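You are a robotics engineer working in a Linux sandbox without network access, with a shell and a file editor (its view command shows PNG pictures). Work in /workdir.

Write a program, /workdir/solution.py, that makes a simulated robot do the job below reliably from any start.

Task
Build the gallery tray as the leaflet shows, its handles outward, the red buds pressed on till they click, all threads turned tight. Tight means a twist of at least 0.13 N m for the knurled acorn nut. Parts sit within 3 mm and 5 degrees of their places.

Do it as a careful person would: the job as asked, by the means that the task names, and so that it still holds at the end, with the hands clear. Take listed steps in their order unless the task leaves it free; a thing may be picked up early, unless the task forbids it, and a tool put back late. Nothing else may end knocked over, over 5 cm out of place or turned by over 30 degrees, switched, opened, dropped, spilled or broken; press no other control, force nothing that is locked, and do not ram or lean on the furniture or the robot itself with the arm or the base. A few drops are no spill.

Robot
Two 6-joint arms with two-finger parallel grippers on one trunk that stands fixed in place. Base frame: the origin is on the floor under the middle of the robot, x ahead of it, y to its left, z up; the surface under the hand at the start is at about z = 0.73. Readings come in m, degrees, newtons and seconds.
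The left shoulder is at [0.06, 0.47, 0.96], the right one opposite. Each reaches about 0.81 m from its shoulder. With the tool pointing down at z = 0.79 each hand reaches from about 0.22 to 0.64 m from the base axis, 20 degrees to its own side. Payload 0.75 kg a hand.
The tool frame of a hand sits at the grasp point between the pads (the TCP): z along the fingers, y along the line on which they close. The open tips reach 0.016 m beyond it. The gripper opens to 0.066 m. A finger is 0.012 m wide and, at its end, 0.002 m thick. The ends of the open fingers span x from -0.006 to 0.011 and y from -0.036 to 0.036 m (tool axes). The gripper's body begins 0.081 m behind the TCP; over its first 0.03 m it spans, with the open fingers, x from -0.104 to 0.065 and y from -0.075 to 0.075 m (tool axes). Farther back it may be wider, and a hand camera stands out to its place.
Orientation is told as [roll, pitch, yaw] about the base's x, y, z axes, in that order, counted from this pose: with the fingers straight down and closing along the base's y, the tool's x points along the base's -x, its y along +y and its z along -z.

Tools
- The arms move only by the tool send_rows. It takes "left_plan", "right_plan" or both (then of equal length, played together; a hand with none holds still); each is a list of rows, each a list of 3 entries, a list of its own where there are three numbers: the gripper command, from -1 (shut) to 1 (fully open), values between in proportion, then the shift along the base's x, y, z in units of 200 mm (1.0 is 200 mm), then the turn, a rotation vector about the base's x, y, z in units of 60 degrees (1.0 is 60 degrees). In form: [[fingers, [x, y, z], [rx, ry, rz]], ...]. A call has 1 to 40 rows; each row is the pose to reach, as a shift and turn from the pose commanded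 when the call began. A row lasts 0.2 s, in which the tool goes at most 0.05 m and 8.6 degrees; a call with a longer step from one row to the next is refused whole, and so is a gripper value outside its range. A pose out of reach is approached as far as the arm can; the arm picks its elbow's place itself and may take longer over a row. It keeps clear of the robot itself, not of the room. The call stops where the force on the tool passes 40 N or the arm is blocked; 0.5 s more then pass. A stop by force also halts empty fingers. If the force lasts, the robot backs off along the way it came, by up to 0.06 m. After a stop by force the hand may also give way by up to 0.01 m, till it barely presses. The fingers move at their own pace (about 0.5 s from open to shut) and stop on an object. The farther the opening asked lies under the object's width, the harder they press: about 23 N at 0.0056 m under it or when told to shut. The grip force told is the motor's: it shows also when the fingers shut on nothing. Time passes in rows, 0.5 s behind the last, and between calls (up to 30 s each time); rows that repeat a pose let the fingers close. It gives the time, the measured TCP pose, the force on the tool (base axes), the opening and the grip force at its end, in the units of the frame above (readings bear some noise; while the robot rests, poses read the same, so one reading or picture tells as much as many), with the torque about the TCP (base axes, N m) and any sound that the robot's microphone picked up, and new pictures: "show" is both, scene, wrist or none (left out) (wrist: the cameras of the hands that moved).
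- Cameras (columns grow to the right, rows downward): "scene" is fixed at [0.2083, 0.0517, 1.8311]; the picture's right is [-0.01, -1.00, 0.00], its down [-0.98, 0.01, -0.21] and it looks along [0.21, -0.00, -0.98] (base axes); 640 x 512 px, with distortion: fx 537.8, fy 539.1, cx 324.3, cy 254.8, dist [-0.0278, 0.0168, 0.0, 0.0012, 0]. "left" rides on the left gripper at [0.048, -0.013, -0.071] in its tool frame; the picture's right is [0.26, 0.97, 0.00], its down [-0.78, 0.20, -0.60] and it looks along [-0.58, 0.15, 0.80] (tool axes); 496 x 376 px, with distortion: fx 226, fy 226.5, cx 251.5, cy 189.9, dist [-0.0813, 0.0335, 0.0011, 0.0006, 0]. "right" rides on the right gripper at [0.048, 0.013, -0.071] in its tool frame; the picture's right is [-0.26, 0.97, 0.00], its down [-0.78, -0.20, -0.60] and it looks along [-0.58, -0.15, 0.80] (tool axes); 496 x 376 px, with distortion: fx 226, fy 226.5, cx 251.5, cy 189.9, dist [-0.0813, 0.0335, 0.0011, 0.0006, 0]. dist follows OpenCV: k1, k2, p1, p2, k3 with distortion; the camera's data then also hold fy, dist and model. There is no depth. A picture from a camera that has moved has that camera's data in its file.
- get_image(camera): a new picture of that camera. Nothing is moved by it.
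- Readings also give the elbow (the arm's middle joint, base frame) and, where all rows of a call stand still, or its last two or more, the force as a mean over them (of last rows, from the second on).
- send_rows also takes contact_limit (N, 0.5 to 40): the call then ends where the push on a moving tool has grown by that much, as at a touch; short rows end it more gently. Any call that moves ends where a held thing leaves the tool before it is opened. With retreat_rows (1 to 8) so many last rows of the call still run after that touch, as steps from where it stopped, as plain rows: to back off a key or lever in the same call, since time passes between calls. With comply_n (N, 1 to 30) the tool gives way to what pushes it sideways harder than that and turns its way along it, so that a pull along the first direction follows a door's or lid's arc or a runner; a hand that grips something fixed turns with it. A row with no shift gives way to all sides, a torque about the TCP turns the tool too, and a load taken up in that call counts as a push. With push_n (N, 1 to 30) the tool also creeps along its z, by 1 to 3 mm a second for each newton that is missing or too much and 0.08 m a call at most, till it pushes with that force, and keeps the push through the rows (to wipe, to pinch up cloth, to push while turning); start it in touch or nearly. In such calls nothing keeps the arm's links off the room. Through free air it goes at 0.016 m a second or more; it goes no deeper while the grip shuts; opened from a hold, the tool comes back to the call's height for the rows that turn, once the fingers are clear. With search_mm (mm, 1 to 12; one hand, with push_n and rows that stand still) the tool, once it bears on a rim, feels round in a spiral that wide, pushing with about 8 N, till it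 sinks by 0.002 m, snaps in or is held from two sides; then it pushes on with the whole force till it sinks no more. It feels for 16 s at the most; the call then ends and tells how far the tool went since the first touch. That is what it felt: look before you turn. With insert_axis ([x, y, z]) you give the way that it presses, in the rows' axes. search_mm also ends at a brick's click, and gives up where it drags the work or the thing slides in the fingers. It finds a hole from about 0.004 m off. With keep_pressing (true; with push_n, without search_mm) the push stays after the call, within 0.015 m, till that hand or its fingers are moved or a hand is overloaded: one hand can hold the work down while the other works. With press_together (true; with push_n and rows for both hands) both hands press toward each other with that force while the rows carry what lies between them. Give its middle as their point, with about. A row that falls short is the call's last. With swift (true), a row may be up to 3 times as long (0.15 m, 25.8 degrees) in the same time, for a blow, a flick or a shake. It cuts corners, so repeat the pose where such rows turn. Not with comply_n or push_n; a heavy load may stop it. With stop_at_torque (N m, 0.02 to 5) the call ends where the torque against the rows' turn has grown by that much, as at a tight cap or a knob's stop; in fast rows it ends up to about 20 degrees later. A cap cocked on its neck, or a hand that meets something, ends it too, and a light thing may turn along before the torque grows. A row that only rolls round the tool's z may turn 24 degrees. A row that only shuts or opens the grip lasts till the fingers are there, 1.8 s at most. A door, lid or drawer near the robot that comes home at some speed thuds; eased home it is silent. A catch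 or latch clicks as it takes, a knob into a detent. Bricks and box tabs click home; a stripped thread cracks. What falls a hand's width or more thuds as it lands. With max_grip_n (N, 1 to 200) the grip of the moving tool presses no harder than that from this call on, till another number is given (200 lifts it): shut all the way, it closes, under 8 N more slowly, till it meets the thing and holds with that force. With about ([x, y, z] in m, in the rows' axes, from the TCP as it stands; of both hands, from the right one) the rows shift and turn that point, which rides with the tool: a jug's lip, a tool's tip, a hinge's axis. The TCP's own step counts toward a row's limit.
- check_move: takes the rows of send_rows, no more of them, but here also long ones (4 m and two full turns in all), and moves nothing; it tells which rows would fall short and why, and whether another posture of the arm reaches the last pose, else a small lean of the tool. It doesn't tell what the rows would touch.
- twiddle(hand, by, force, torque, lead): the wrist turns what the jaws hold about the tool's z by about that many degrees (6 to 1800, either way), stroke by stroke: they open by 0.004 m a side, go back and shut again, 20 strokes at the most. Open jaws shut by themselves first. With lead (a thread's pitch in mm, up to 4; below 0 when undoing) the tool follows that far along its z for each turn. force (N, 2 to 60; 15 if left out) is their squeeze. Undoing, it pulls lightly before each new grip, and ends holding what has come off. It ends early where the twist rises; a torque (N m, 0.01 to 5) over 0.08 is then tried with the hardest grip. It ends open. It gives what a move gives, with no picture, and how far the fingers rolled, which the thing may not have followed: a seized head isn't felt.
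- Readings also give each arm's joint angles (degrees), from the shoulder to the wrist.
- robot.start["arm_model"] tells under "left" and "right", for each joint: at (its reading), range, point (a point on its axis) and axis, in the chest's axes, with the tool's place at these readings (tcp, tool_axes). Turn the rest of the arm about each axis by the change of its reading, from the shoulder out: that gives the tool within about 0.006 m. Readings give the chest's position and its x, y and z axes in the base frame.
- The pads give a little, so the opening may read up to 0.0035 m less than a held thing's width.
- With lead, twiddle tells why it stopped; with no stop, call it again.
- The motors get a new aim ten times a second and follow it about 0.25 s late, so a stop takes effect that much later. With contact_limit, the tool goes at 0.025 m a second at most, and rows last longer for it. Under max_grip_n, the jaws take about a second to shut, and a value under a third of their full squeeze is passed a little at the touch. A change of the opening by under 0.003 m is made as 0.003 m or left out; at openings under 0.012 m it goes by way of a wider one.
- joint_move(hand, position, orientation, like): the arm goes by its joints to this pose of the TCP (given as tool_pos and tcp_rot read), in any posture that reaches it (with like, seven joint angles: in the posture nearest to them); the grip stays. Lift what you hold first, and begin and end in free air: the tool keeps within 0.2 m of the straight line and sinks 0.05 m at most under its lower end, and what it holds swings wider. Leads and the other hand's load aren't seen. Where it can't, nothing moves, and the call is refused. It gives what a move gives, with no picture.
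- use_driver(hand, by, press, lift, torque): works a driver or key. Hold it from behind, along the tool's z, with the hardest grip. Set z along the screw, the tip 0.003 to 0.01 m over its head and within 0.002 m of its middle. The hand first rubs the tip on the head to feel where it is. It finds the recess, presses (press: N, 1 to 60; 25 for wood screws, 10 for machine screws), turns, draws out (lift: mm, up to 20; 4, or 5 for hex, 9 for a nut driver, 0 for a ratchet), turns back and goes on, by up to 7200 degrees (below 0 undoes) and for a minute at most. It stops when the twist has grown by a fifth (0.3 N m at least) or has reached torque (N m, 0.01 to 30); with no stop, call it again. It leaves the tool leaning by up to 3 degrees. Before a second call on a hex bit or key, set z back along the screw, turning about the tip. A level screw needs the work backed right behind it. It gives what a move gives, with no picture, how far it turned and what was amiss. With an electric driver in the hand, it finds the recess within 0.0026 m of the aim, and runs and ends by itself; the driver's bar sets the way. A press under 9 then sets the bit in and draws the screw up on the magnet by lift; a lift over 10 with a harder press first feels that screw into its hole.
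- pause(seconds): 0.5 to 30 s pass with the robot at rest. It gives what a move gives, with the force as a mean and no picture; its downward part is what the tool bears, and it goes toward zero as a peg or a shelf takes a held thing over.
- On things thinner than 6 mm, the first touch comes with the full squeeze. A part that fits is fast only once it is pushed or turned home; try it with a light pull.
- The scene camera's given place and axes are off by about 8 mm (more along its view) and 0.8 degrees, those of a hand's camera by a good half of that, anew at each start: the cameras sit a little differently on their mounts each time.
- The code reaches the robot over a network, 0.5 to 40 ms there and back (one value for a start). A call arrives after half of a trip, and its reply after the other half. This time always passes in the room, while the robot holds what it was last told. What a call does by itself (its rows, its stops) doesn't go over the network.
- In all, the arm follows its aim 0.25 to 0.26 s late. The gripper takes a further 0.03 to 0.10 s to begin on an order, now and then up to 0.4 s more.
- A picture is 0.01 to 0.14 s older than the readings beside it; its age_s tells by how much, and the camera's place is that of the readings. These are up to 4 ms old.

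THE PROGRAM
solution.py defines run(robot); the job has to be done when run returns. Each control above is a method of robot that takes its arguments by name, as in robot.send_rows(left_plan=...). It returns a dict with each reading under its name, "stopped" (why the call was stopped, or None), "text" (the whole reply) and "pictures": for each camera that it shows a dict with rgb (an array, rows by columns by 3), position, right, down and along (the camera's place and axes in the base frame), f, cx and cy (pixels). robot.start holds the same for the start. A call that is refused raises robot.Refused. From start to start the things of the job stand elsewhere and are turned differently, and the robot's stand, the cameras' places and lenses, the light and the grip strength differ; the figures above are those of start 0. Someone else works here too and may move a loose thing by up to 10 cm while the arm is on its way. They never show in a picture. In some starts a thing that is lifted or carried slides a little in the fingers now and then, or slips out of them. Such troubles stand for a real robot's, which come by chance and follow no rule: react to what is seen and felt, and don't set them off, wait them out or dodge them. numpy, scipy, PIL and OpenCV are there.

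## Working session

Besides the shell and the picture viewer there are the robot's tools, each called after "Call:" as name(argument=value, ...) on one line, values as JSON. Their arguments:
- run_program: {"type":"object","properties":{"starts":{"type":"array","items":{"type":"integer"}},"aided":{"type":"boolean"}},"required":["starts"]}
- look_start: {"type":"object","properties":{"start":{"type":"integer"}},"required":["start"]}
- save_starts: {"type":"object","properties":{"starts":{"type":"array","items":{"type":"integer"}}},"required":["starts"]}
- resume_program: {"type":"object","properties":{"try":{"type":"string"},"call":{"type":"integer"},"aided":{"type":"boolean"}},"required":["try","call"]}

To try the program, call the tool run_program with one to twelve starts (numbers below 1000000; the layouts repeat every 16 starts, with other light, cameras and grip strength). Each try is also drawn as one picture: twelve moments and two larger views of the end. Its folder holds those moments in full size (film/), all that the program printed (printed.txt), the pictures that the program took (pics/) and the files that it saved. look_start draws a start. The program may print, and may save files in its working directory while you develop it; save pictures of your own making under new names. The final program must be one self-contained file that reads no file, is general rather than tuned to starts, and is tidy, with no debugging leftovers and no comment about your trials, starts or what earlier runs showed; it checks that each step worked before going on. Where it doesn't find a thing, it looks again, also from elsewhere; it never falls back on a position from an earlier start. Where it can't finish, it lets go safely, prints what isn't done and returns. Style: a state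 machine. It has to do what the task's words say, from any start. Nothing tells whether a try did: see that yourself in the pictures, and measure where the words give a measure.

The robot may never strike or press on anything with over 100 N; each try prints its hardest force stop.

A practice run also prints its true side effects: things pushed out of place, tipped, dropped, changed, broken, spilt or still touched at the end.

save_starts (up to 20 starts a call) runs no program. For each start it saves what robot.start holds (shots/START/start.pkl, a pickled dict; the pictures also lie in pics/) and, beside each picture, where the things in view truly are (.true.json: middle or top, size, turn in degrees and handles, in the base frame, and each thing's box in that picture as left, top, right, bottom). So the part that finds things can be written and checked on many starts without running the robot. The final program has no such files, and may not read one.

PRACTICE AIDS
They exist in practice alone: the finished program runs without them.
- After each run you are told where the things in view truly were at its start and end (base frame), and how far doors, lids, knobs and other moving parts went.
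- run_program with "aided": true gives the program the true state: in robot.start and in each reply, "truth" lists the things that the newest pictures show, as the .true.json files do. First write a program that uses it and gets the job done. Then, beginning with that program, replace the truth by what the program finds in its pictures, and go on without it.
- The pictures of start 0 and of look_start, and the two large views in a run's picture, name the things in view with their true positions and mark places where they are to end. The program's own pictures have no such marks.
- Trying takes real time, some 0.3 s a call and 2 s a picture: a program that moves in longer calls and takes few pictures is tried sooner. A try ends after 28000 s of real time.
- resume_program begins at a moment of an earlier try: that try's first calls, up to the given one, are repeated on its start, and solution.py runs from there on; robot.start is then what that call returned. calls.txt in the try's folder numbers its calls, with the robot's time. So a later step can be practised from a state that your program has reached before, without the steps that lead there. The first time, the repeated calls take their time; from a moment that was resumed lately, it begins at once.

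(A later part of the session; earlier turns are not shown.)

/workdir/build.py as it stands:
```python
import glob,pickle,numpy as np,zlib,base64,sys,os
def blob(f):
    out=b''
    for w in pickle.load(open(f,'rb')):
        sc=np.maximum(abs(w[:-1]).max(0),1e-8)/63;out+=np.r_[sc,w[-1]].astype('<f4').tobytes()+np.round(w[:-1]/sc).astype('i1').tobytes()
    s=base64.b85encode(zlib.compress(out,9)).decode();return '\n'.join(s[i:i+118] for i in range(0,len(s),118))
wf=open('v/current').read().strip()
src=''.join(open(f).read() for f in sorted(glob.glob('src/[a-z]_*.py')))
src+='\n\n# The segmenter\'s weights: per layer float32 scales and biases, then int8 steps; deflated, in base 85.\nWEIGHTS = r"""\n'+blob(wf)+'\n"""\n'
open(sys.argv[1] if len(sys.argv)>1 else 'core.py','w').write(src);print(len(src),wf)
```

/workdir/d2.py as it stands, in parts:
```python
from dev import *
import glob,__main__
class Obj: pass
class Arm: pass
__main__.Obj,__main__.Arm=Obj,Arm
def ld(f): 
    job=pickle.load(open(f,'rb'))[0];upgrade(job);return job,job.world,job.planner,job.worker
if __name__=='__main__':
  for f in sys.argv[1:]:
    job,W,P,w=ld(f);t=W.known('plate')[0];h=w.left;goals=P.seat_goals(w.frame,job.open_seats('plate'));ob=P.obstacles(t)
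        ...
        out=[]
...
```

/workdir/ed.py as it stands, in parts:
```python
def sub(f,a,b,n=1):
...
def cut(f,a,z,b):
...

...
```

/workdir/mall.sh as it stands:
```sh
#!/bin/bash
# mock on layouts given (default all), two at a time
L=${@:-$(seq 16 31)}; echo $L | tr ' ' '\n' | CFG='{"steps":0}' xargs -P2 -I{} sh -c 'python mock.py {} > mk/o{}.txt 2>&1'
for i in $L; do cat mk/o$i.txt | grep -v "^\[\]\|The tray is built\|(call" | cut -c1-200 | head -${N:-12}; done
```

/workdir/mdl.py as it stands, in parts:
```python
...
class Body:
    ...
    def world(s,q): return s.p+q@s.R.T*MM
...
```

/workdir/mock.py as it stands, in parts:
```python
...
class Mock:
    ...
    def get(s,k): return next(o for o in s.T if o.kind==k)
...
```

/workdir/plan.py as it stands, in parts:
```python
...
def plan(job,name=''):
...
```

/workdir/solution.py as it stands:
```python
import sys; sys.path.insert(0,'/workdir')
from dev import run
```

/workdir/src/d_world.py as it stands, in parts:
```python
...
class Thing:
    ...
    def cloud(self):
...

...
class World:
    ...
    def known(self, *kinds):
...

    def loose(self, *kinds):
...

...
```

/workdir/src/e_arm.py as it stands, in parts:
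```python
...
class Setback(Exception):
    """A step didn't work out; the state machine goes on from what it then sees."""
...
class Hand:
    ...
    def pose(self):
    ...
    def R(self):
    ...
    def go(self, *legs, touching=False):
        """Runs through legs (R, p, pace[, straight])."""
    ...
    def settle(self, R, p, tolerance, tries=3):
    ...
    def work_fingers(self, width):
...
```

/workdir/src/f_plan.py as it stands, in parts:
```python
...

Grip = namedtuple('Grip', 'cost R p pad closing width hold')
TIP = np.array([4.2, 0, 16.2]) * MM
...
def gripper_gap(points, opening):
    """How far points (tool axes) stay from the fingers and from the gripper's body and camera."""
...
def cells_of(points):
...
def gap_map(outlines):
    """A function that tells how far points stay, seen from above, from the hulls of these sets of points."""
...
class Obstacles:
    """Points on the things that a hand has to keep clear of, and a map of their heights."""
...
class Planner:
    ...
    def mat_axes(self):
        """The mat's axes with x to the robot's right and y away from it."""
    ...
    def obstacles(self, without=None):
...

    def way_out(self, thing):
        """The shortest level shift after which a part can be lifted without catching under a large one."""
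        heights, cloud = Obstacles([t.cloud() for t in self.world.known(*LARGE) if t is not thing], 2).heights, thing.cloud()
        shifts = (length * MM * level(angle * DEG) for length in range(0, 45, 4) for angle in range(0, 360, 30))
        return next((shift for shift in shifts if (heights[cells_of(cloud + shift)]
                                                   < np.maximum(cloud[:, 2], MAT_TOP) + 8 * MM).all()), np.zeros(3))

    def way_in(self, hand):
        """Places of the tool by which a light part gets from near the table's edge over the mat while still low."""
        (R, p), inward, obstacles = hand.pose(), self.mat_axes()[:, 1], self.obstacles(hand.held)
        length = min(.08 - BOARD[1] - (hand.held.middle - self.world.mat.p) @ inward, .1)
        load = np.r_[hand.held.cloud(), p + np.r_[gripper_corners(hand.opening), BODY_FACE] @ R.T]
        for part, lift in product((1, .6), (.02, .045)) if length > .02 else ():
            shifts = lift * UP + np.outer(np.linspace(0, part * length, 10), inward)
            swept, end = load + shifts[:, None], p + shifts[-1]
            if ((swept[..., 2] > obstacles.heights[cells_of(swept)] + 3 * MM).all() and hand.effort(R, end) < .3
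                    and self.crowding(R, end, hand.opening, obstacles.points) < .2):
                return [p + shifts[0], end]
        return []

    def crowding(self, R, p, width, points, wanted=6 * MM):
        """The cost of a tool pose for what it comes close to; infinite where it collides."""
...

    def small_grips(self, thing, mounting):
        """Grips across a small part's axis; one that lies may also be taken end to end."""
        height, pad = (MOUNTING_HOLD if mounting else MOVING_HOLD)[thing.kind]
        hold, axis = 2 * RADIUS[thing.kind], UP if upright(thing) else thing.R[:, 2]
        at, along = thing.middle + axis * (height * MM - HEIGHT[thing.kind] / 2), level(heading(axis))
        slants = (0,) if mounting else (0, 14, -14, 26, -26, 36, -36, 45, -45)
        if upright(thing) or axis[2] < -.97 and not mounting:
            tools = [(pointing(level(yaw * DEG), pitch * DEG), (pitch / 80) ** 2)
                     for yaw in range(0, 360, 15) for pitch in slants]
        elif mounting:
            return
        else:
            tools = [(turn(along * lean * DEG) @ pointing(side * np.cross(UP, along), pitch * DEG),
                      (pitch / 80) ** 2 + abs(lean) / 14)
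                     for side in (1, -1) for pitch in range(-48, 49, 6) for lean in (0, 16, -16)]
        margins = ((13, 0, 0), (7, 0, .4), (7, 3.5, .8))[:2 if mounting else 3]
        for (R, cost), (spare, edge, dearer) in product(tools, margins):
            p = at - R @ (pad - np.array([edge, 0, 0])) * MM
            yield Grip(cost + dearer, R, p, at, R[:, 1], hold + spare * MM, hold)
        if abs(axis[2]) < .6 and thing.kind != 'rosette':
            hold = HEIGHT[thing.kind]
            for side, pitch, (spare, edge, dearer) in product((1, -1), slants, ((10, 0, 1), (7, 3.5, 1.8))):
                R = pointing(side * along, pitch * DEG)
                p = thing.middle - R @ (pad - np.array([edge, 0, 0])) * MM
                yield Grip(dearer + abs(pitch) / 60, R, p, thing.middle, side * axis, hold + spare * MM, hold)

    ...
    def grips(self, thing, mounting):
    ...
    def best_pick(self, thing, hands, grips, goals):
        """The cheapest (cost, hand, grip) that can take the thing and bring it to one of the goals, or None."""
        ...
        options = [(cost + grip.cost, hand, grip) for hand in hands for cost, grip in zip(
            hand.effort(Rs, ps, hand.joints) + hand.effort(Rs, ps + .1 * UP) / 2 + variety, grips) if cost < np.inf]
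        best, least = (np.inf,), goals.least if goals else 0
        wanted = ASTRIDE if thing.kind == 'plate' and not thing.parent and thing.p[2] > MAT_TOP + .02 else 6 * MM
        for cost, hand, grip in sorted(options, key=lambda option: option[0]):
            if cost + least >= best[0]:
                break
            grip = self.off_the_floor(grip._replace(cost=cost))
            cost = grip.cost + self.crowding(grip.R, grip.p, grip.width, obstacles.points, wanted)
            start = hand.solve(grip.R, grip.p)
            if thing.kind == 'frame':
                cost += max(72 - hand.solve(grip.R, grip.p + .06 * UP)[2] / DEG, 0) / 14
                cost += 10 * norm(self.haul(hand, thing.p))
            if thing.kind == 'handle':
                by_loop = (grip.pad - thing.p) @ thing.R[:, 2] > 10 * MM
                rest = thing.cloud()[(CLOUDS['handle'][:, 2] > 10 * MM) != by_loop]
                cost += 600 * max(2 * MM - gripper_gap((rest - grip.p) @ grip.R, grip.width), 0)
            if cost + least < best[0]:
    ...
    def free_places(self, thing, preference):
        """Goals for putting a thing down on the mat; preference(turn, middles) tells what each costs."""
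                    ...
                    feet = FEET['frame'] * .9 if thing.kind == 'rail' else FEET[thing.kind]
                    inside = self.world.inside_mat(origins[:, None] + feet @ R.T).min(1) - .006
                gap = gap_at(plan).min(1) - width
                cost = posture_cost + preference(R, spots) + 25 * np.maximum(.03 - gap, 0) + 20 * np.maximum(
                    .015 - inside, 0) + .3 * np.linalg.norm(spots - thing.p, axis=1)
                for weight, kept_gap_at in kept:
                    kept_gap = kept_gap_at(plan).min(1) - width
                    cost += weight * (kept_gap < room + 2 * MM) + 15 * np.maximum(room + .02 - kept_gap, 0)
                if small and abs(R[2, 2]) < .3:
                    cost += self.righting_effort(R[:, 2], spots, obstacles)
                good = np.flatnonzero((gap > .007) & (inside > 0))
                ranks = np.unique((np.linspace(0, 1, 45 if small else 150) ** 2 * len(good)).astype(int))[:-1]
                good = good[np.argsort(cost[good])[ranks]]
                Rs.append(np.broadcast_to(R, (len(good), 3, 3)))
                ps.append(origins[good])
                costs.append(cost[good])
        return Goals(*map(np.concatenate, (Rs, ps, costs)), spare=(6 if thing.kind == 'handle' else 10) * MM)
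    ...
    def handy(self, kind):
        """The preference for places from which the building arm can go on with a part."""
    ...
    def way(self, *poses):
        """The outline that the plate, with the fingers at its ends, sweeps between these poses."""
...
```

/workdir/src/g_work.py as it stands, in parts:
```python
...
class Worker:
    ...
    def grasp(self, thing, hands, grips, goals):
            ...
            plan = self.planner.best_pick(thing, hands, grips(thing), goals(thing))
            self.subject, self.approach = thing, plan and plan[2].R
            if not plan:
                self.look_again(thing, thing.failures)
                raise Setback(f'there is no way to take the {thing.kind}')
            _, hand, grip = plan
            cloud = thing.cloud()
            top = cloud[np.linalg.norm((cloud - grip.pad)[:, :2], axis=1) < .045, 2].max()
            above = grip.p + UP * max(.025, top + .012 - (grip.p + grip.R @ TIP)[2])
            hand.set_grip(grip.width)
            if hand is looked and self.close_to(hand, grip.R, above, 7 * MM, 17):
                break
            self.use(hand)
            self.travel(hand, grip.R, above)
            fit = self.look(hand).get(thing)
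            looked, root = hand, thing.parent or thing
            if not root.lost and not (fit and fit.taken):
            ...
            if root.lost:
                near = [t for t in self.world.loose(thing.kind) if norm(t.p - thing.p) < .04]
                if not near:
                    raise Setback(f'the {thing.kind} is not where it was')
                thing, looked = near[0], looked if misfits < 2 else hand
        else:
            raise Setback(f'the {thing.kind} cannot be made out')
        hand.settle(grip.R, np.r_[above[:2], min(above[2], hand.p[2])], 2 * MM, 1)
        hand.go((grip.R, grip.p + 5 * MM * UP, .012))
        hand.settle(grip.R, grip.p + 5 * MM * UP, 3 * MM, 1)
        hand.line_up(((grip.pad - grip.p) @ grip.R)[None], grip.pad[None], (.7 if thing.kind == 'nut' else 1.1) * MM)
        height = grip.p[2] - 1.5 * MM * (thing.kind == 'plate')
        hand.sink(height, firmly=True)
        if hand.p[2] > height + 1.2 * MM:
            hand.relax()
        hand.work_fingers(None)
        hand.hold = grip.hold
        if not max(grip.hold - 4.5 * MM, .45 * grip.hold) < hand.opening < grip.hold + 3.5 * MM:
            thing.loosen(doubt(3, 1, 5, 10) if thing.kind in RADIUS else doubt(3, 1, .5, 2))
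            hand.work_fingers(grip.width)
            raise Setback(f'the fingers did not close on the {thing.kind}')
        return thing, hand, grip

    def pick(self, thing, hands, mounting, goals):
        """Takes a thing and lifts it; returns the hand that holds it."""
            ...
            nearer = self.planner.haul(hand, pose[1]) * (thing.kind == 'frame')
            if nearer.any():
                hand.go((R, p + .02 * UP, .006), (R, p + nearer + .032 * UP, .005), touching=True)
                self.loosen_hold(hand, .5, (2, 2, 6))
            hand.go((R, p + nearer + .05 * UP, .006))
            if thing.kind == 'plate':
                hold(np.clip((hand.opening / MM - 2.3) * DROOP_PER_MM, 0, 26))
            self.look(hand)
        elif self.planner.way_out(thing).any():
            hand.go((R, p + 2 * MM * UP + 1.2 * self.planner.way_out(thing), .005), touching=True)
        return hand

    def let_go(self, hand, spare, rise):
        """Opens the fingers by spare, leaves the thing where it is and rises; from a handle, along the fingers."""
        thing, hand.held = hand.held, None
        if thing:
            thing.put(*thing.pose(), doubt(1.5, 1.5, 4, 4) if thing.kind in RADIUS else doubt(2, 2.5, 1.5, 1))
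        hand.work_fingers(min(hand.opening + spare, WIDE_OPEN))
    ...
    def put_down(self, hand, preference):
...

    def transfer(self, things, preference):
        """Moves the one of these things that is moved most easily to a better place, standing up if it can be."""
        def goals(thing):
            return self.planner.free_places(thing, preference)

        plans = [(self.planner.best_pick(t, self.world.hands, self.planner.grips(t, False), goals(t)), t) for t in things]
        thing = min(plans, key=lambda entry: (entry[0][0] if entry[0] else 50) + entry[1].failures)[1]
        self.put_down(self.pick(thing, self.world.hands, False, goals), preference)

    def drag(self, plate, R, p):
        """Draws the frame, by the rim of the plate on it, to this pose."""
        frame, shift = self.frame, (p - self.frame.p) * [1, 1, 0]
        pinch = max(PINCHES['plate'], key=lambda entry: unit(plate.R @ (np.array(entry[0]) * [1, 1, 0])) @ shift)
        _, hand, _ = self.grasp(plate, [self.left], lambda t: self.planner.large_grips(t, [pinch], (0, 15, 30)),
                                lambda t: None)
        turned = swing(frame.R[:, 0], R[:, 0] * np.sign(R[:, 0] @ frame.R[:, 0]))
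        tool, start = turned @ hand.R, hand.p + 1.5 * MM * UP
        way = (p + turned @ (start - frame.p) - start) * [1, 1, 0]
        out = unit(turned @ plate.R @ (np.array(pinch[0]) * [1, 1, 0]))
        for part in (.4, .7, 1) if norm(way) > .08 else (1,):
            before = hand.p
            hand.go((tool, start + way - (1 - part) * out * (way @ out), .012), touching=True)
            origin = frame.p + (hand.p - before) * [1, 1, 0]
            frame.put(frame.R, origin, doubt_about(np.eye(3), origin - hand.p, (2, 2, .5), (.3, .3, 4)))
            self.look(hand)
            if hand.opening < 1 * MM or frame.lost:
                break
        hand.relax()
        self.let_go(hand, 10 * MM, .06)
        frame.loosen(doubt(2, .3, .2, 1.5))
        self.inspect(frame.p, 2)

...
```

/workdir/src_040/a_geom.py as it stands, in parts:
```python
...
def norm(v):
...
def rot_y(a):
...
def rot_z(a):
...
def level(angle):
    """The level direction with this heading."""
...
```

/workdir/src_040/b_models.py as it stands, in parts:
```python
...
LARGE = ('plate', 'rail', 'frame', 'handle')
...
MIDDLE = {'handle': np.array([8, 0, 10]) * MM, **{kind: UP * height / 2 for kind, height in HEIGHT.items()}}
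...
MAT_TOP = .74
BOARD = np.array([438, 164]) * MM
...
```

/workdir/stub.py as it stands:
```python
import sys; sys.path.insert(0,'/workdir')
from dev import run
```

View /workdir/v/m.png

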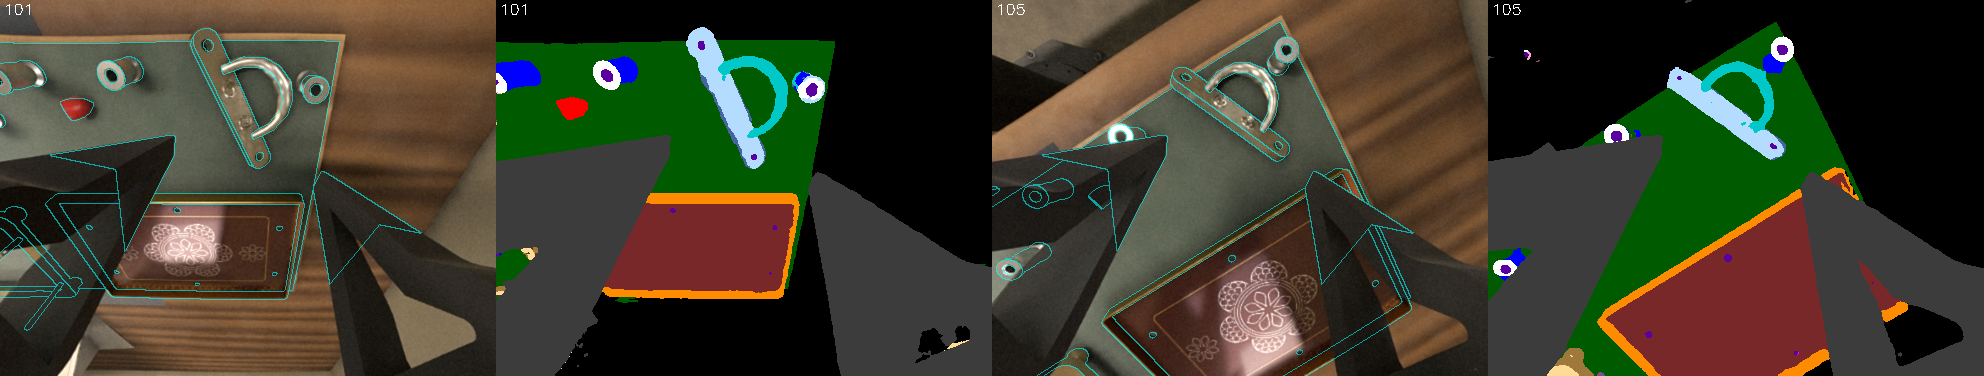

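```bash
cd /workdir; python - <<'E'
from ed import *
sub(P,"Grip = namedtuple('Grip', 'cost R p pad closing width hold')","Grip = namedtuple('Grip', 'cost R p pad closing width hold entry', defaults=[np.zeros(3)])")
sub(P,'''    def small_grips(self''','''    def with_entry(self, grip, points):
        """The grip with the level step that the fingers need to come down beside what hangs over the part."""
        points = points[(np.linalg.norm((points - grip.pad)[:, :2], axis=1) < .06) & (points[:, 2] > grip.pad[2] + .01)]
        back = -grip.R[:, 2] * [1, 1, 0]
        for length in (0, .008, .016, .024, .032) if norm(back) > .2 else (0,):
            entry = length * back / max(norm(back), .2)
            if all(gripper_gap((points - grip.p - entry - rise * UP) @ grip.R, grip.width) > -1 * MM
                   for rise in (.01, .02, .03, .04, .05)):
                return grip._replace(cost=grip.cost + 20 * length, entry=entry)
        return grip._replace(cost=np.inf)

    def small_grips(self''')
sub(P,'''            cost = grip.cost + self.crowding(grip.R, grip.p, grip.width, obstacles.points, wanted)
''','''            grip = self.with_entry(grip, obstacles.points) if thing.kind in MIDDLE else grip
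            cost = grip.cost + self.crowding(grip.R, grip.p, grip.width, obstacles.points, wanted)
''')
sub(G,'''            above = grip.p + UP * max(.025, top + .012 - (grip.p + grip.R @ TIP)[2])''','''            above = grip.p + grip.entry + UP * max(.025, top + .012 - (grip.p + grip.R @ TIP)[2])''')
sub(G,'''        hand.go((grip.R, grip.p + 5 * MM * UP, .012))
        hand.settle(grip.R, grip.p + 5 * MM * UP, 3 * MM, 1)
''','''        if grip.entry.any():
            hand.go((grip.R, grip.p + grip.entry + 4 * MM * UP, .012))
        hand.go((grip.R, grip.p + 5 * MM * UP, .012), touching=grip.entry.any())
        hand.settle(grip.R, grip.p + 5 * MM * UP, 3 * MM, 1)
''')
sub(G,'''            hand.work_fingers(grip.width)
            raise Setback(f'the fingers did not close''','''            hand.work_fingers(grip.width)
            hand.go((grip.R, grip.p + grip.entry + 4 * MM * UP, .008), touching=True)
            raise Setback(f'the fingers did not close''')
sub(G,'''        elif self.planner.way_out(thing).any():
            hand.go((R, p + 2 * MM * UP + 1.2 * self.planner.way_out(thing), .005), touching=True)
        return hand
''','''            return hand
        if grip.entry.any():
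            hand.go((R, p + 2 * MM * UP + grip.entry, .005), touching=True)
        if self.planner.way_out(thing).any():
            hand.go((R, hand.p + 1 * MM * UP + 1.2 * self.planner.way_out(thing), .005), touching=True)
        return hand
''')
cut(G,"    def transfer(self","    def drag(",'''    def transfer(self, things, preference):
        """Moves the one of these things that is moved most easily to a better place, standing up if it can be.

        If none can be taken, what lies right beside one is moved instead.
        """
        def goals(thing):
            return self.planner.free_places(thing, preference)

        def easiest(choice):
            plans = [self.planner.best_pick(t, self.world.hands, self.planner.grips(t, False), goals(t)) for t in choice]
            costs = [(plan[0] if plan else 100) + t.failures for plan, t in zip(plans, choice)]
            return choice[np.argmin(costs)], any(plans)

        thing, possible = easiest(things)
        if not possible and thing.failures and self.planner.neighbours(thing):
            thing = easiest(self.planner.neighbours(thing))[0]
            preference = self.planner.handy(thing.kind)
        self.put_down(self.pick(thing, self.world.hands, False, goals), preference)

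''')
sub(P,'''    def way_out(self''','''    def neighbours(self, thing):
        """The light parts that lie so near a thing that they may be in the fingers' way."""
        gap_at = gap_map([thing.cloud()])
        return [t for t in self.world.loose(*MIDDLE) if t is not thing and gap_at(t.cloud()).min() < .022]

    def way_out(self''')
E
python build.py; ls runs/040_start67/ck | tr '\n' ' ' | cut -c1-600; for k in nut bud; do python mc.py runs/040_start67/ck/0822.pkl $k in 30; done
```

```text
452491 v/w9.pkl
0000.pkl 0028.pkl 0041.pkl 0055.pkl 0069.pkl 0085.pkl 0100.pkl 0114.pkl 0127.pkl 0140.pkl 0161.pkl 0175.pkl 0189.pkl 0202.pkl 0240.pkl 0263.pkl 0286.pkl 0309.pkl 0331.pkl 0358.pkl 0382.pkl 0397.pkl 0413.pkl 0440.pkl 0459.pkl 0475.pkl 0491.pkl 0510.pkl 0550.pkl 0565.pkl 0591.pkl 0607.pkl 0639.pkl 0656.pkl 0765.pkl 0779.pkl 0822.pkl 0833.pkl 0852.pkl 0968.pkl 0994.pkl 1111.pkl 1134.pkl 1246.pkl 1269.pkl 1287.pkl 1309.pkl 1335.pkl 1350.pkl 1389.pkl s0820.pkl s0830.pkl 
nut in [-49 -14] t122 3.0 | [-24   9] t122 3.3 | [ 10 -31] t122 3.2 | [-51  -8] t122 3.2 | [-77 -43] t90 7.1 | [-57  -3] t90 1.4 | [-58 -61] t90 4.5 | [32 50] t122 3.2 | [37 63] t122 NONE | [-62  61] t122 NONE | [ 66 -63] t90 4.6 | [48 52] t90 NONE | [-80 -75] t90 5.6 | [94 68] t122 NONE | [57 60] t90 5.7 | [-74  25] t90 2.2 | [-91  -3] t122 8.0 | [-20  16] t122 3.3 | [-66  48] t90 2.1 | [ 86 -79] t90 5.4 | [-32 -33] t90 3.6 | [-84 -19] t-0 0.3 | [-20 -71] t90 6.6 | [-31  41] t90 3.6 | [96 24] t-0 0.7 | [-41   8] t90 1.8 | [-67 -44] t122 7.1 | [-63  47] t122 3.8 | [-32 -14] t122 3.5 | [-11  16] t-0 0.3
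bud in [-93  81] t180 5.8 | [-20  59] t180 4.4 | [ 10 -31] t90 2.8 | [-51  -8] t90 3.0 | [-77 -43] t90 5.9 | [-57  -3] t90 2.8 | [58  7] t90 1.3 | [32 50] t180 3.0 | [-120    5] t180 NONE | [-114   25] t180 6.0 | [-62  61] t-0 3.1 | [ 3 46] t90 2.8 | [48 52] t90 7.6 | [ 79 -56] t180 6.3 | [94 68] t-0 0.7 | [38 40] t180 3.2 | [-74  25] t180 2.9 | [-20  16] t90 3.1 | [-66  48] t90 1.8 | [ 86 -79] t90 5.5 | [-32 -33] t90 3.5 | [-84 -19] t-0 0.3 | [-20 -71] t90 6.7 | [-31  41] t90 4.1 | [96 24] t-0 0.7 | [-41   8] t90 3.1 | [-67 -44] t180 3.2 | [-63  47] t180 2.9 | [-32 -14] t180 2.8 | [-11  16] t-0 0.3
```

```bash
cd /workdir; wc mock.py; cut -c1-260 mock.py | tail -48
```

```text
  140   535 10642 mock.py
                c=(o.cloud()-p)@R
                if o.kind=='plate': c=c[CLOUDS['plate'][:,2]>.003]
                c=c[(abs(c[:,0]-.004)<.008)&(abs(c[:,2]-.003)<.013)&(abs(c[:,1])<a.op/2)]
                if len(c) and np.ptp(c[:,1])>max(want,.0015):
                    a.held,o.by,a.op=o,a.side,np.ptp(c[:,1])-.0003*(o.kind!='plate');o.pinned=o.on is not None;o.droop,o.z0=0,(p+R@TIP)[2]
                    if not o.pinned: o.p=o.p-R[:,1]*(c[:,1].min()+c[:,1].max())/2
                    o.own=R.T@o.R,(o.p-p)@R;return
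        if not a.held: a.op=want
    def send_rows(s,stop_at_torque=None,**k):
        (h,rows),=k.items();a=s.A[h[:-5]];R0,p0=a.cmd;stop=None
        if not 1<=len(rows)<=40: raise s.Refused('rows')
        P=[a.cmd]+[(turn(np.array(r[2])*60*DEG)@R0,p0+np.array(r[1])*.2) for r in rows]
        for (Ra,pa),(Rb,pb) in zip(P,P[1:]):
            w=turn_of(Ra.T@Rb)
            if norm(pa-pb)>.05 or norm(w)>(24 if norm(w[:2])<1e-3 and norm(pa-pb)<1e-5 else 8.6)*DEG: raise s.Refused(f'step {norm(pa-pb)} {w/DEG}')
        for r,(R,p) in zip(rows,P[1:]):
            s.t+=.2;a.cmd=R,p;s.fingers(a,r[0]);q=a.inverse(R,p);q[5]+=2*np.pi*np.round((a.q[5]-q[5])/2/np.pi)
            if np.isnan(q).any() or (q<LOWEST-11*DEG).any() or (q>HIGHEST+2.5*DEG).any(): s.say(('lim',dev.PX.n),'joint limit',q/DEG)
            if abs(q-a.q).max()>30*DEG: s.say(('jump',dev.PX.n),'joint jump',(q-a.q)/DEG,a.q/DEG)
            a.sag=np.array([0,.15,-.1,0,.1,0])*DEG;sag,play=Hand.slackness(a,q);play*=.92;q=q+sag;old=s.true(a);q6=a.q[5];a.q=np.clip(a.q,q-play,q+play);o=a.held;a.tw=.1*np.sign(q6-a.q[5])
            if o and o.kind=='nut' and o.on is not None:
                o.turned+=(q6-a.q[5])/DEG;a.tw+=np.clip((o.turned-2160)*.009,0,.27)
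                if o.pinned: F=s.get('frame');o.p=o.p+UP*((76-min(o.turned/360,6))*MM+F.p[2]-o.p[2])
                if stop_at_torque and a.tw>.1+stop_at_torque: stop='torque';a.cmd=a.chain(a.q)[:2];break
            if o and o.pinned and o.kind=='plate':
                R1,p1=s.true(a);S=rot_z(turn_of(R1@old[0].T)[2])
                for x in(o,s.get('frame')): x.R,x.p=S@x.R,(p1+S@(x.p-old[1]))*[1,1,0]+x.p[2]*UP
            elif o and not o.pinned:
                s.carry(a);up=s.block(a)
                if up>0: R1,p1=a.chain(a.q)[:2];q6=a.q[5];a.q=a.inverse(R1,p1+up*UP);a.q[5]=q6;s.carry(a)
            R1,p1=s.true(a);C=gripper_corners(a.op)@R1.T+p1
            if (C[:,2]-s.floor(C)).min()<-.002: s.say(('floor',dev.PX.n),'hand in floor',(C[:,2]-s.floor(C)).min())
            b=s.A['left' if a.side=='right' else 'right'];R2,p2=s.true(b)
            if norm(p1-R1[:,2]*.1-p2+R2[:,2]*.1)<.2: s.say(('arms',dev.PX.n),'hands close',norm(p1-R1[:,2]*.1-p2+R2[:,2]*.1))
            for x in s.T[1:]:
                if x is o or norm(x.p-p1)>.35: continue
                c=x.cloud()[CLOUDS[x.kind][:,2]>.003*(x.kind=='plate')-1e-6];g=gripper_gap((c-p1)@R1,a.op)
                if g<-.001 and not(o and o.on is not None and x.kind=='frame' and g>(-.015 if o.kind=='plate' else -.003)): s.say(('hit',id(x),dev.PX.n),a.side,'hits',x.kind,round(g*1e3,1))
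                if x.kind=='bud' and x.on is not None and not x.snap and g<-.004: x.snap=True;s.heard='heard: snap'
                if o and o.on is None and x.kind!='frame' and norm(x.p-o.p)<.3 and cKDTree(c).query(o.cloud(),distance_upper_bound=.0008)[0].min()<1: s.say(('hit2',id(x),dev.PX.n),o.kind,'touches',x.kind)
        s.t+=.5;return s.reply(stop)
if __name__=='__main__':
    cfg=json.loads(os.environ.get('CFG','{}'));cfg.setdefault('snap',0);cfg.setdefault('setbacks',6)
    for a in sys.argv[1:]:
        n=int(a);os.makedirs(f'/workdir/mk/{n}',exist_ok=True);os.chdir(f'/workdir/mk/{n}');print('#',n,flush=True);m=Mock(n%16+16,n//32)
        if cfg.get('resume'): m.T,m.A,m.t=pickle.load(open(cfg['resume'],'rb'))[1]
        else: os.system('rm -rf ck snap')
        dev.run(m,cfg);print([o.kind for o in m.T[2:] if o.on is None or o.kind=='nut' and o.turned<2175 or o.kind=='bud' and not o.snap],flush=True)
```

```bash
cd /workdir; sed -i "s|        else: os.system('rm -rf ck snap')|        else: os.system('rm -rf ck snap')\n        if cfg.get('inject'): exec(cfg['inject'])|" mock.py; grep -n "===== nut" mk/16/trace.txt | head -2; grep -n "===== nut" mk/19/trace.txt | head -1; cat > inj.py <<'E'
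import sys,json,os,subprocess,re
n=sys.argv[1];c=int([l for l in open(f'mk/{n}/trace0.txt') if '===== nut' in l][0].split()[0])
inj='''
F=m.get('frame')
for o,(x,y,a) in zip([o for o in m.T if o.kind=='nut'],%s):
    o.R=rot_z(a*DEG)@rot_y(90*DEG);o.p=F.p+F.R@np.array([x,y,24.2])*MM-(o.R@MIDDLE['nut'])*[1,1,0]-UP*(CLOUDS['nut']@o.R[2]).min()
'''%sys.argv[2]
os.environ['CFG']=json.dumps(dict(resume=f'/workdir/mk/{n}/ck0/{c:04d}.pkl',inject=inj,until=['rosette'],steps=0,setbacks=12));os.system(f'python mock.py {n} 2>&1 | cut -c1-160')
E
for n in 16 19; do cp mk/$n/trace.txt mk/$n/trace0.txt; rm -rf mk/$n/ck0; cp -r mk/$n/ck mk/$n/ck0; done; (python inj.py 16 "[(-58,-61,10),(66,-66,100),(57,62,200),(-80,70,80)]" > mk/a.txt &  python inj.py 19 "[(-50,-68,40),(100,5,100),(57,66,20),(-95,-10,0)]" > mk/b.txt; wait); cat mk/a.txt mk/b.txt
```

```text
608: 387  537.2 ===== nut
628: 401  562.7 ===== nut
669: 433  602.0 ===== nut
# 16
Setback in step "nut": the nut is not where it was.
  (call 390)
Setback in step "nut": the nut is not where it was.
  (call 394)
Setback in step "nut": the nut is not where it was.
  (call 398)
Setback in step "nut": the nut is not where it was.
  (call 402)
  (call 417)
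Not done: 4 x nut, 2 x rosette, 2 x bud
Traceback (most recent call last):
  File "/workdir/dev.py", line 104, in run
    try: job.run()
         ~~~~~~~^^
  File "/workdir/core.py", line 2400, in run
    self.step()
    ~~~~~~~~~^^
  File "/workdir/dev.py", line 101, in mystep
    checkpoint(self);PX.log('=====',self.state);S.append(f'{self.state[:4]}@{PX.n}');step(self)
                                                                                     ~~~~^^^^^^
  File "/workdir/core.py", line 2414, in step
    self.state = self.assemble(self.state) if self.state in self.STEPS else getattr(self, self.state)()
                 ~~~~~~~~~~~~~^^^^^^^^^^^^
  File "/workdir/core.py", line 2522, in assemble
    (self.mount_small if kind in RADIUS else self.mount_large)(kind)
    ~~~~~~~~~~~~~~~~~~~~~~~~~~~~~~~~~~~~~~~~~~~~~~~~~~~~~~~~~~^^^^^^
  File "/workdir/core.py", line 2590, in mount_small
    part, goals = self.ready_part(kind)
                  ~~~~~~~~~~~~~~~^^^^^^
  File "/workdir/core.py", line 2536, in ready_part
    self.worker.transfer(parts, self.planner.handy(kind))
    ~~~~~~~~~~~~~~~~~~~~^^^^^^^^^^^^^^^^^^^^^^^^^^^^^^^^^
  File "/workdir/dev.py", line 44, in g
    try: r=f(self,*a,**k)
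           ~^^^^^^^^^^^^^
  File "/workdir/core.py", line 2166, in transfer
    self.put_down(self.pick(thing, self.world.hands, False, goals), preference)
                  ~~~~~~~~~^^^^^^^^^^^^^^^^^^^^^^^^^^^^^^^^^^^^^^^
  File "/workdir/dev.py", line 44, in g
    try: r=f(self,*a,**k)
           ~^^^^^^^^^^^^^
  File "/workdir/core.py", line 2069, in pick
    thing, hand, grip = self.grasp(thing, hands, lambda t: self.planner.grips(t, mounting), goals)
                        ~~~~~~~~~~^^^^^^^^^^^^^^^^^^^^^^^^^^^^^^^^^^^^^^^^^^^^^^^^^^^^^^^^^^^^^^^^
  File "/workdir/dev.py", line 44, in g
    try: r=f(self,*a,**k)
           ~^^^^^^^^^^^^^
  File "/workdir/core.py", line 2051, in grasp
    hand.go((grip.R, grip.p + 5 * MM * UP, .012), touching=grip.entry.any())
    ~~~~~~~^^^^^^^^^^^^^^^^^^^^^^^^^^^^^^^^^^^^^^^^^^^^^^^^^^^^^^^^^^^^^^^^^
  File "/workdir/dev.py", line 49, in g
    if after: after(self,a,k,r)
              ~~~~~^^^^^^^^^^^^
  File "/workdir/dev.py", line 55, in after_go
    PX.log('go',h.side[0],len(a),short(p),'miss',short(h.p-p),np.round(turn_of(h.R@R.T)/DEG,1),'T'*k.get('touching',0),'op%.1f'%(h.opening*1e3),'Fz%.0f'%F[2],'q
                                                                                               ~~~^~~~~~~~~~~~~~~~~~~~
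TypeError: can't multiply sequence by non-int of type 'numpy.bool'
state nut calls 420 sim 599s real 12s cpu 12s setbacks 5
['rosette', 'rosette', 'nut', 'nut', 'nut', 'bud', 'bud', 'nut']
# 19
Setback in step "nut": the nut is not where it was.
  (call 437)
Setback in step "nut": the nut is not where it was.
  (call 441)
Setback in step "nut": the nut is not where it was.
  (call 446)
  (call 461)
  MOCK 463 left hits handle -1.9
Not done: 4 x nut, 2 x rosette, 2 x bud
Traceback (most recent call last):
  File "/workdir/dev.py", line 104, in run
    try: job.run()
         ~~~~~~~^^
  File "/workdir/core.py", line 2400, in run
    self.step()
    ~~~~~~~~~^^
  File "/workdir/dev.py", line 101, in mystep
    checkpoint(self);PX.log('=====',self.state);S.append(f'{self.state[:4]}@{PX.n}');step(self)
                                                                                     ~~~~^^^^^^
  File "/workdir/core.py", line 2414, in step
    self.state = self.assemble(self.state) if self.state in self.STEPS else getattr(self, self.state)()
                 ~~~~~~~~~~~~~^^^^^^^^^^^^
  File "/workdir/core.py", line 2522, in assemble
    (self.mount_small if kind in RADIUS else self.mount_large)(kind)
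    ~~~~~~~~~~~~~~~~~~~~~~~~~~~~~~~~~~~~~~~~~~~~~~~~~~~~~~~~~~^^^^^^
  File "/workdir/core.py", line 2590, in mount_small
    part, goals = self.ready_part(kind)
                  ~~~~~~~~~~~~~~~^^^^^^
  File "/workdir/core.py", line 2536, in ready_part
    self.worker.transfer(parts, self.planner.handy(kind))
    ~~~~~~~~~~~~~~~~~~~~^^^^^^^^^^^^^^^^^^^^^^^^^^^^^^^^^
  File "/workdir/dev.py", line 44, in g
    try: r=f(self,*a,**k)
           ~^^^^^^^^^^^^^
  File "/workdir/core.py", line 2166, in transfer
    self.put_down(self.pick(thing, self.world.hands, False, goals), preference)
                  ~~~~~~~~~^^^^^^^^^^^^^^^^^^^^^^^^^^^^^^^^^^^^^^^
  File "/workdir/dev.py", line 44, in g
    try: r=f(self,*a,**k)
           ~^^^^^^^^^^^^^
  File "/workdir/core.py", line 2069, in pick
    thing, hand, grip = self.grasp(thing, hands, lambda t: self.planner.grips(t, mounting), goals)
                        ~~~~~~~~~~^^^^^^^^^^^^^^^^^^^^^^^^^^^^^^^^^^^^^^^^^^^^^^^^^^^^^^^^^^^^^^^^
  File "/workdir/dev.py", line 44, in g
    try: r=f(self,*a,**k)
           ~^^^^^^^^^^^^^
  File "/workdir/core.py", line 2051, in grasp
    hand.go((grip.R, grip.p + 5 * MM * UP, .012), touching=grip.entry.any())
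    ~~~~~~~^^^^^^^^^^^^^^^^^^^^^^^^^^^^^^^^^^^^^^^^^^^^^^^^^^^^^^^^^^^^^^^^^
  File "/workdir/dev.py", line 49, in g
    if after: after(self,a,k,r)
              ~~~~~^^^^^^^^^^^^
  File "/workdir/dev.py", line 55, in after_go
    PX.log('go',h.side[0],len(a),short(p),'miss',short(h.p-p),np.round(turn_of(h.R@R.T)/DEG,1),'T'*k.get('touching',0),'op%.1f'%(h.opening*1e3),'Fz%.0f'%F[2],'q
                                                                                               ~~~^~~~~~~~~~~~~~~~~~~~
TypeError: can't multiply sequence by non-int of type 'numpy.bool'
state nut calls 464 sim 668s real 12s cpu 11s setbacks 4
['rosette', 'rosette', 'nut', 'nut', 'nut', 'bud', 'bud', 'nut']
```

```bash
cd /workdir; sed -i "s/'T'\*k.get('touching',0)/'T'*bool(k.get('touching',0))/" dev.py; (python inj.py 16 "[(-58,-61,10),(66,-66,100),(57,62,200),(-80,70,80)]" > mk/a.txt &  python inj.py 19 "[(-50,-68,40),(100,5,100),(57,66,20),(-95,-10,0)]" > mk/b.txt; wait); cat mk/a.txt mk/b.txt | grep -v "(call\|not where"
```

```text
# 16
  MOCK 420 left hits rail -4.0
  MOCK 421 left hits rail -6.4
  MOCK 511 left hits rail -4.2
  MOCK 512 left hits rail -6.5
  MOCK 615 left hits rail -2.7
  MOCK 616 left hits rail -2.8
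  MOCK 617 left hits rail -2.6
  MOCK 617 left hits handle -1.3
  MOCK 618 left hits rail -2.4
  MOCK 618 left hits handle -2.2
  MOCK 619 left hits handle -2.5
  MOCK 620 left hits handle -1.5
  MOCK 620 left hits frame -2.5
  MOCK 620 left hits rail -2.9
  MOCK 621 left hits frame -1.0
Setback in step "nut": there is no way to take the nut.
Setback in step "nut": there is no way to take the nut.
Setback in step "nut": there is no way to take the nut.
Setback in step "nut": there is no way to take the nut.
Setback in step "nut": there is no way to take the nut.
Setback in step "nut": there is no way to take the nut.
Setback in step "nut": there is no way to take the nut.
Setback in step "nut": there is no way to take the nut.
Not done: 1 x nut, 2 x rosette, 2 x bud
HALT setbacks
state nut calls 740 sim 1059s real 45s cpu 44s setbacks 13
['rosette', 'rosette', 'nut', 'bud', 'bud']
# 19
  MOCK 679 left hits rail -1.5
  MOCK 680 left hits rail -1.2
  MOCK 681 left hits rail -3.9
  MOCK 682 left hits rail -6.6
Setback in step "nut": there is no way to take the nut.
Setback in step "nut": there is no way to take the nut.
Setback in step "nut": there is no way to take the nut.
Setback in step "nut": there is no way to take the nut.
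Setback in step "nut": there is no way to take the nut.
Setback in step "nut": there is no way to take the nut.
Setback in step "nut": there is no way to take the nut.
Setback in step "nut": there is no way to take the nut.
Setback in step "nut": there is no way to take the nut.
Not done: 1 x nut, 2 x rosette, 2 x bud
HALT setbacks
state nut calls 821 sim 1203s real 59s cpu 58s setbacks 13
['rosette', 'rosette', 'nut', 'bud', 'bud']
```

```bash
cd /workdir; python - <<'E'
from ed import *
sub(G,'''        if grip.entry.any():
            hand.go((grip.R, grip.p + grip.entry + 4 * MM * UP, .012))
        hand.go((grip.R, grip.p + 5 * MM * UP, .012), touching=grip.entry.any())
        hand.settle(grip.R, grip.p + 5 * MM * UP, 3 * MM, 1)
''','''        hover = grip.p + UP * (2 if grip.entry.any() else 5) * MM
        hand.go(*((grip.R, place, .012) for place in [hover + grip.entry] * bool(grip.entry.any()) + [hover]))
        hand.settle(grip.R, hover, 3 * MM, 1)
''')
sub(G,"hand.go((grip.R, grip.p + grip.entry + 4 * MM * UP, .008), touching=True)","hand.go((grip.R, hover + grip.entry, .008), touching=True)")
sub(P,'''                if small and abs(R[2, 2]) < .3:''','''                cost += small * 4 * np.maximum(.05 - BOARD[1] - (spots - self.world.mat.p) @ self.mat_axes()[:, 1], 0)
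                if small and abs(R[2, 2]) < .3:''')
E
python build.py; (python inj.py 16 "[(-58,-61,10),(66,-66,100),(57,42,200),(-80,50,80)]" > mk/a.txt &  ./mall.sh 20 > mk/b.txt; wait); cat mk/a.txt mk/b.txt | grep -v "(call\|not where"; echo '{"setbacks":25,"seconds":2900,"steps":0}' > cfg.json; cp stub.py solution.py
```

```text
452576 v/w9.pkl
# 16
  MOCK 419 left hits rail -4.0
  MOCK 420 left hits rail -6.5
  MOCK 598 left hits rail -2.4
  MOCK 598 left hits handle -1.2
  MOCK 599 left hits rail -2.8
  MOCK 599 left hits handle -1.5
  MOCK 600 left hits rail -2.8
  MOCK 600 left hits handle -2.5
  MOCK 601 left hits rail -2.1
  MOCK 601 left hits handle -2.5
  MOCK 602 left hits handle -2.0
  MOCK 603 left hits rail -1.2
  MOCK 603 left hits handle -1.1
  MOCK 603 left hits frame -3.0
  MOCK 604 left hits frame -1.8
  MOCK 691 left hits rail -1.9
  MOCK 692 left hits rail -2.4
  MOCK 699 hand in floor -0.0023106049431816933
Not done: 2 x rosette, 2 x bud
HALT until
state rosette calls 794 sim 1136s real 43s cpu 41s setbacks 5
['rosette', 'rosette', 'bud', 'bud']
# 20
  MOCK 61 left hits plate -1.2
  MOCK 221 hand in floor -0.002217392285597919
  MOCK 249 hand in floor -0.0056433284379644455
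  MOCK 750 hand in floor -0.002329141610478702
  MOCK 790 left hits bud -3.7
  MOCK 791 left hits bud -2.3
state done calls 838 sim 1221s real 76s cpu 75s setbacks 0
```

```bash
cd /workdir; awk '$1>=412 && $1<=423' mk/16/trace.txt | sed 's/  */ /g' | cut -c1-170
```

```text
 412 586.2 go l 1 [552.8 479.3 921.9] miss [-0.1 0.2 0.6] [ 0. -0. -0.] op66.0 Fz0 q [-7 32 71 16 80 84]
 413 586.2 look l 413 plat:0.99/127 rail:1.00/253 fram:1.00/7 nut:0.16/27X | frame[-0.2 2.4 0.1]t0/0
 413 586.2 forget [nut@[561 457 810]]
 413 586.2 find [nut]
 413 586.2 transfer [[nut@[569 292 773],nut@[443 401 774],nut@[564 413 773],nut@[451 267 773]]]
 413 586.2 pick [nut@[451 267 773],[left,right],False]
 413 586.2 grasp [nut@[451 267 773],[left,right]]
 414 589.8 go l 2 [448.6 283.7 808.4] miss [-0.4 -0.1 -0.6] [ 0. 0.1 -0. ] op31.2 Fz0 q [ 17 26 108 29 42 102]
 415 589.8 look l 415 plat:1.00/158 rail:0.99/299 fram:1.00/27 | frame[-0.2 2.4 0.1]t0/0
 416 591.4 go l 1 [448.7 283.7 787.4] miss [-0.3 -0. -0.4] [ 0. 0.1 -0. ] op31.2 Fz0 q [ 17 29 108 30 39 100]
 417 592.3 line_up 0.1 [-0.1 -0.1 0. ] h4.7
 418 593.4 sink 782.4 miss -0.3 off [-0.2 -0.1 -0.4] op31.2 Fz0
 419 593.4 MOCK left hits rail -4.0
 419 594.1 fingers [] -> 18.0
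 420 594.1 MOCK left hits rail -6.5
 420 596.0 go l 1 [472.5 283.5 783. ] miss [ 0.3 0.2 -0.1] [-0. 0. 0.] T op18.0 Fz0 q [ 16 32 102 29 42 101]
 420 596.0 put_down [left]
 421 601.5 go l 3 [369.5 262.4 785. ] miss [ 0.4 0. -0.2] [-0. -0. 0.] op18.0 Fz0 q [ 47 42 93 -26 81 151]
 422 601.5 look l 422 plat:0.97/123 rail:0.82/146 fram:0.91/33 nut*:0.80/67 | frame[-0.2 2.4 0.1]t0/0 nut[-0.2 2.6 0.1]t28/28
 423 603.1 go l 1 [369.5 262.3 767. ] miss [-0.2 -0.3 -0.2] [-0. -0. 0.] op18.0 Fz0 q [ 47 45 92 -26 80 152]
```

```bash
cd /workdir; python - <<'E'
from ed import *
cut(P,"    def way_out(self","    def way_in(",'''    def way_out(self, hand):
        """The shortest level shift after which the held part can be lifted without catching under a large one."""
        (R, p), cloud = hand.pose(), hand.held.cloud()
        large = Obstacles([t.cloud() for t in self.world.known(*LARGE) if t is not hand.held], 2)
        near = large.points[np.linalg.norm(large.points - p, axis=1) < .12]
        least = min(gripper_gap((near - p) @ R, hand.opening), 0) - 1 * MM
        for length, angle in product(range(0, 45, 4), range(0, 360, 30)):
            shift = length * MM * level(angle * DEG)
            if ((large.heights[cells_of(cloud + shift)] < np.maximum(cloud[:, 2], MAT_TOP) + 8 * MM).all()
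                    and gripper_gap((near - p - shift) @ R, hand.opening) > least):
                return shift
        return np.zeros(3)

''')
sub(G,'''        if self.planner.way_out(thing).any():
            hand.go((R, hand.p + 1 * MM * UP + 1.2 * self.planner.way_out(thing), .005), touching=True)
''','''        shift = self.planner.way_out(hand)
        if shift.any():
            hand.go((R, hand.p + 1 * MM * UP + 1.2 * shift, .005), touching=True)
''')
sub(P,'''        back = -grip.R[:, 2] * [1, 1, 0]
        for length in (0, .008, .016, .024, .032) if norm(back) > .2 else (0,):
            entry = length * back / max(norm(back), .2)
            if all(gripper_gap((points - grip.p - entry - rise * UP) @ grip.R, grip.width) > -1 * MM
                   for rise in (.01, .02, .03, .04, .05)):
''','''        back = -grip.R[:, 2] * [1, 1, 0]
        for length in (0, .008, .016, .024, .032) if norm(back) > .2 else (0,):
            entry = length * back / max(norm(back), .2)
            if all(gripper_gap((points - grip.p - shift) @ grip.R, opening) > -1.5 * MM
                   for shift in [0] + [entry + rise * UP for rise in (.01, .02, .03, .04, .05)]
                   for opening in (grip.width, grip.hold)):
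''')
E
python build.py; (python inj.py 16 "[(-58,-61,10),(66,-66,100),(57,42,200),(-80,50,80)]" > mk/a.txt &  ./mall.sh 23 > mk/b.txt; wait); cat mk/a.txt mk/b.txt | grep -v "(call\|not where"; python mc.py runs/040_start67/ck/0822.pkl nut in 30 | grep -o NONE | wc -l
```

```text
452903 v/w9.pkl
# 16
  MOCK 509 left hits rail -1.3
  MOCK 509 left hits nut -1.6
  MOCK 509 left hits plate -3.1
  MOCK 511 left hits rail -1.9
  MOCK 512 left hits rail -4.1
  MOCK 512 left hits plate -3.0
  MOCK 512 nut touches plate
  MOCK 513 nut touches plate
  MOCK 513 left hits plate -1.3
Setback in step "nut": there is no way to take the nut.
Setback in step "nut": there is no way to take the nut.
Setback in step "nut": there is no way to take the nut.
Setback in step "nut": there is no way to take the nut.
Setback in step "nut": there is no way to take the nut.
Setback in step "nut": there is no way to take the nut.
Setback in step "nut": there is no way to take the nut.
Setback in step "nut": there is no way to take the nut.
Not done: 2 x nut, 2 x rosette, 2 x bud
HALT setbacks
state nut calls 647 sim 922s real 51s cpu 49s setbacks 13
['rosette', 'rosette', 'nut', 'bud', 'bud', 'nut']
# 23
  MOCK 315 hand in floor -0.007867164627420875
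  MOCK 805 hand in floor -0.0029010870648431553
  MOCK 864 hand in floor -0.0020774187073102635
  MOCK 904 left hits bud -2.6
  MOCK 905 left hits bud -1.7
state done calls 919 sim 1359s real 107s cpu 106s setbacks 0
7
```

```bash
cd /workdir; python - <<'E'
from ed import *
cut(P,"        back = -grip.R[:, 2] * [1, 1, 0]","    def small_grips(",'''        back, best = -grip.R[:, 2] * [1, 1, 0], grip._replace(cost=np.inf)
        for length in (0, .008, .016, .024, .032) if norm(back) > .2 else (0,):
            entry = length * back / max(norm(back), .2)
            gap = min(gripper_gap((points - grip.p - shift) @ grip.R, opening) for opening in (grip.width, grip.hold)
                      for shift in [0] + [entry + rise * UP for rise in (.01, .02, .03, .04, .05)])
            cost = grip.cost + 20 * length + 800 * max(-gap, 0)
            if gap > -5 * MM and cost < best.cost:
                best = grip._replace(cost=cost, entry=entry)
            if gap > 0:
                break
        return best

''')
E
python build.py; (python inj.py 16 "[(-58,-61,10),(66,-66,100),(57,42,200),(-80,50,80)]" > mk/a.txt &  python mc.py runs/040_start67/ck/0822.pkl nut in 30 | grep -o NONE | wc -l; wait); cat mk/a.txt | grep -v "(call\|not where"
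```

```text
453031 v/w9.pkl
4
# 16
  MOCK 513 left hits rail -4.0
  MOCK 514 left hits rail -6.4
  MOCK 601 left hits rail -2.3
  MOCK 601 left hits handle -1.1
  MOCK 602 left hits rail -2.7
  MOCK 602 left hits handle -1.5
  MOCK 603 left hits rail -2.7
  MOCK 603 left hits handle -2.5
  MOCK 604 left hits rail -2.1
  MOCK 604 left hits handle -2.5
  MOCK 605 left hits handle -2.4
  MOCK 606 left hits rail -1.2
  MOCK 606 left hits frame -1.1
  MOCK 694 left hits rail -1.4
  MOCK 695 left hits rail -3.2
  MOCK 696 left hits rail -3.3
  MOCK 705 hand in floor -0.002770329644856573
Not done: 2 x rosette, 2 x bud
HALT until
state rosette calls 799 sim 1156s real 63s cpu 63s setbacks 5
['rosette', 'rosette', 'bud', 'bud']
```

```bash
cd /workdir; cat cfg.json; cat solution.py; free -m | head -2
```

```text
{"setbacks":25,"seconds":2900,"steps":0}
import sys; sys.path.insert(0,'/workdir')
from dev import run
               total        used        free      shared  buff/cache   available
Mem:            3984         398        3107          13         753        3586
```

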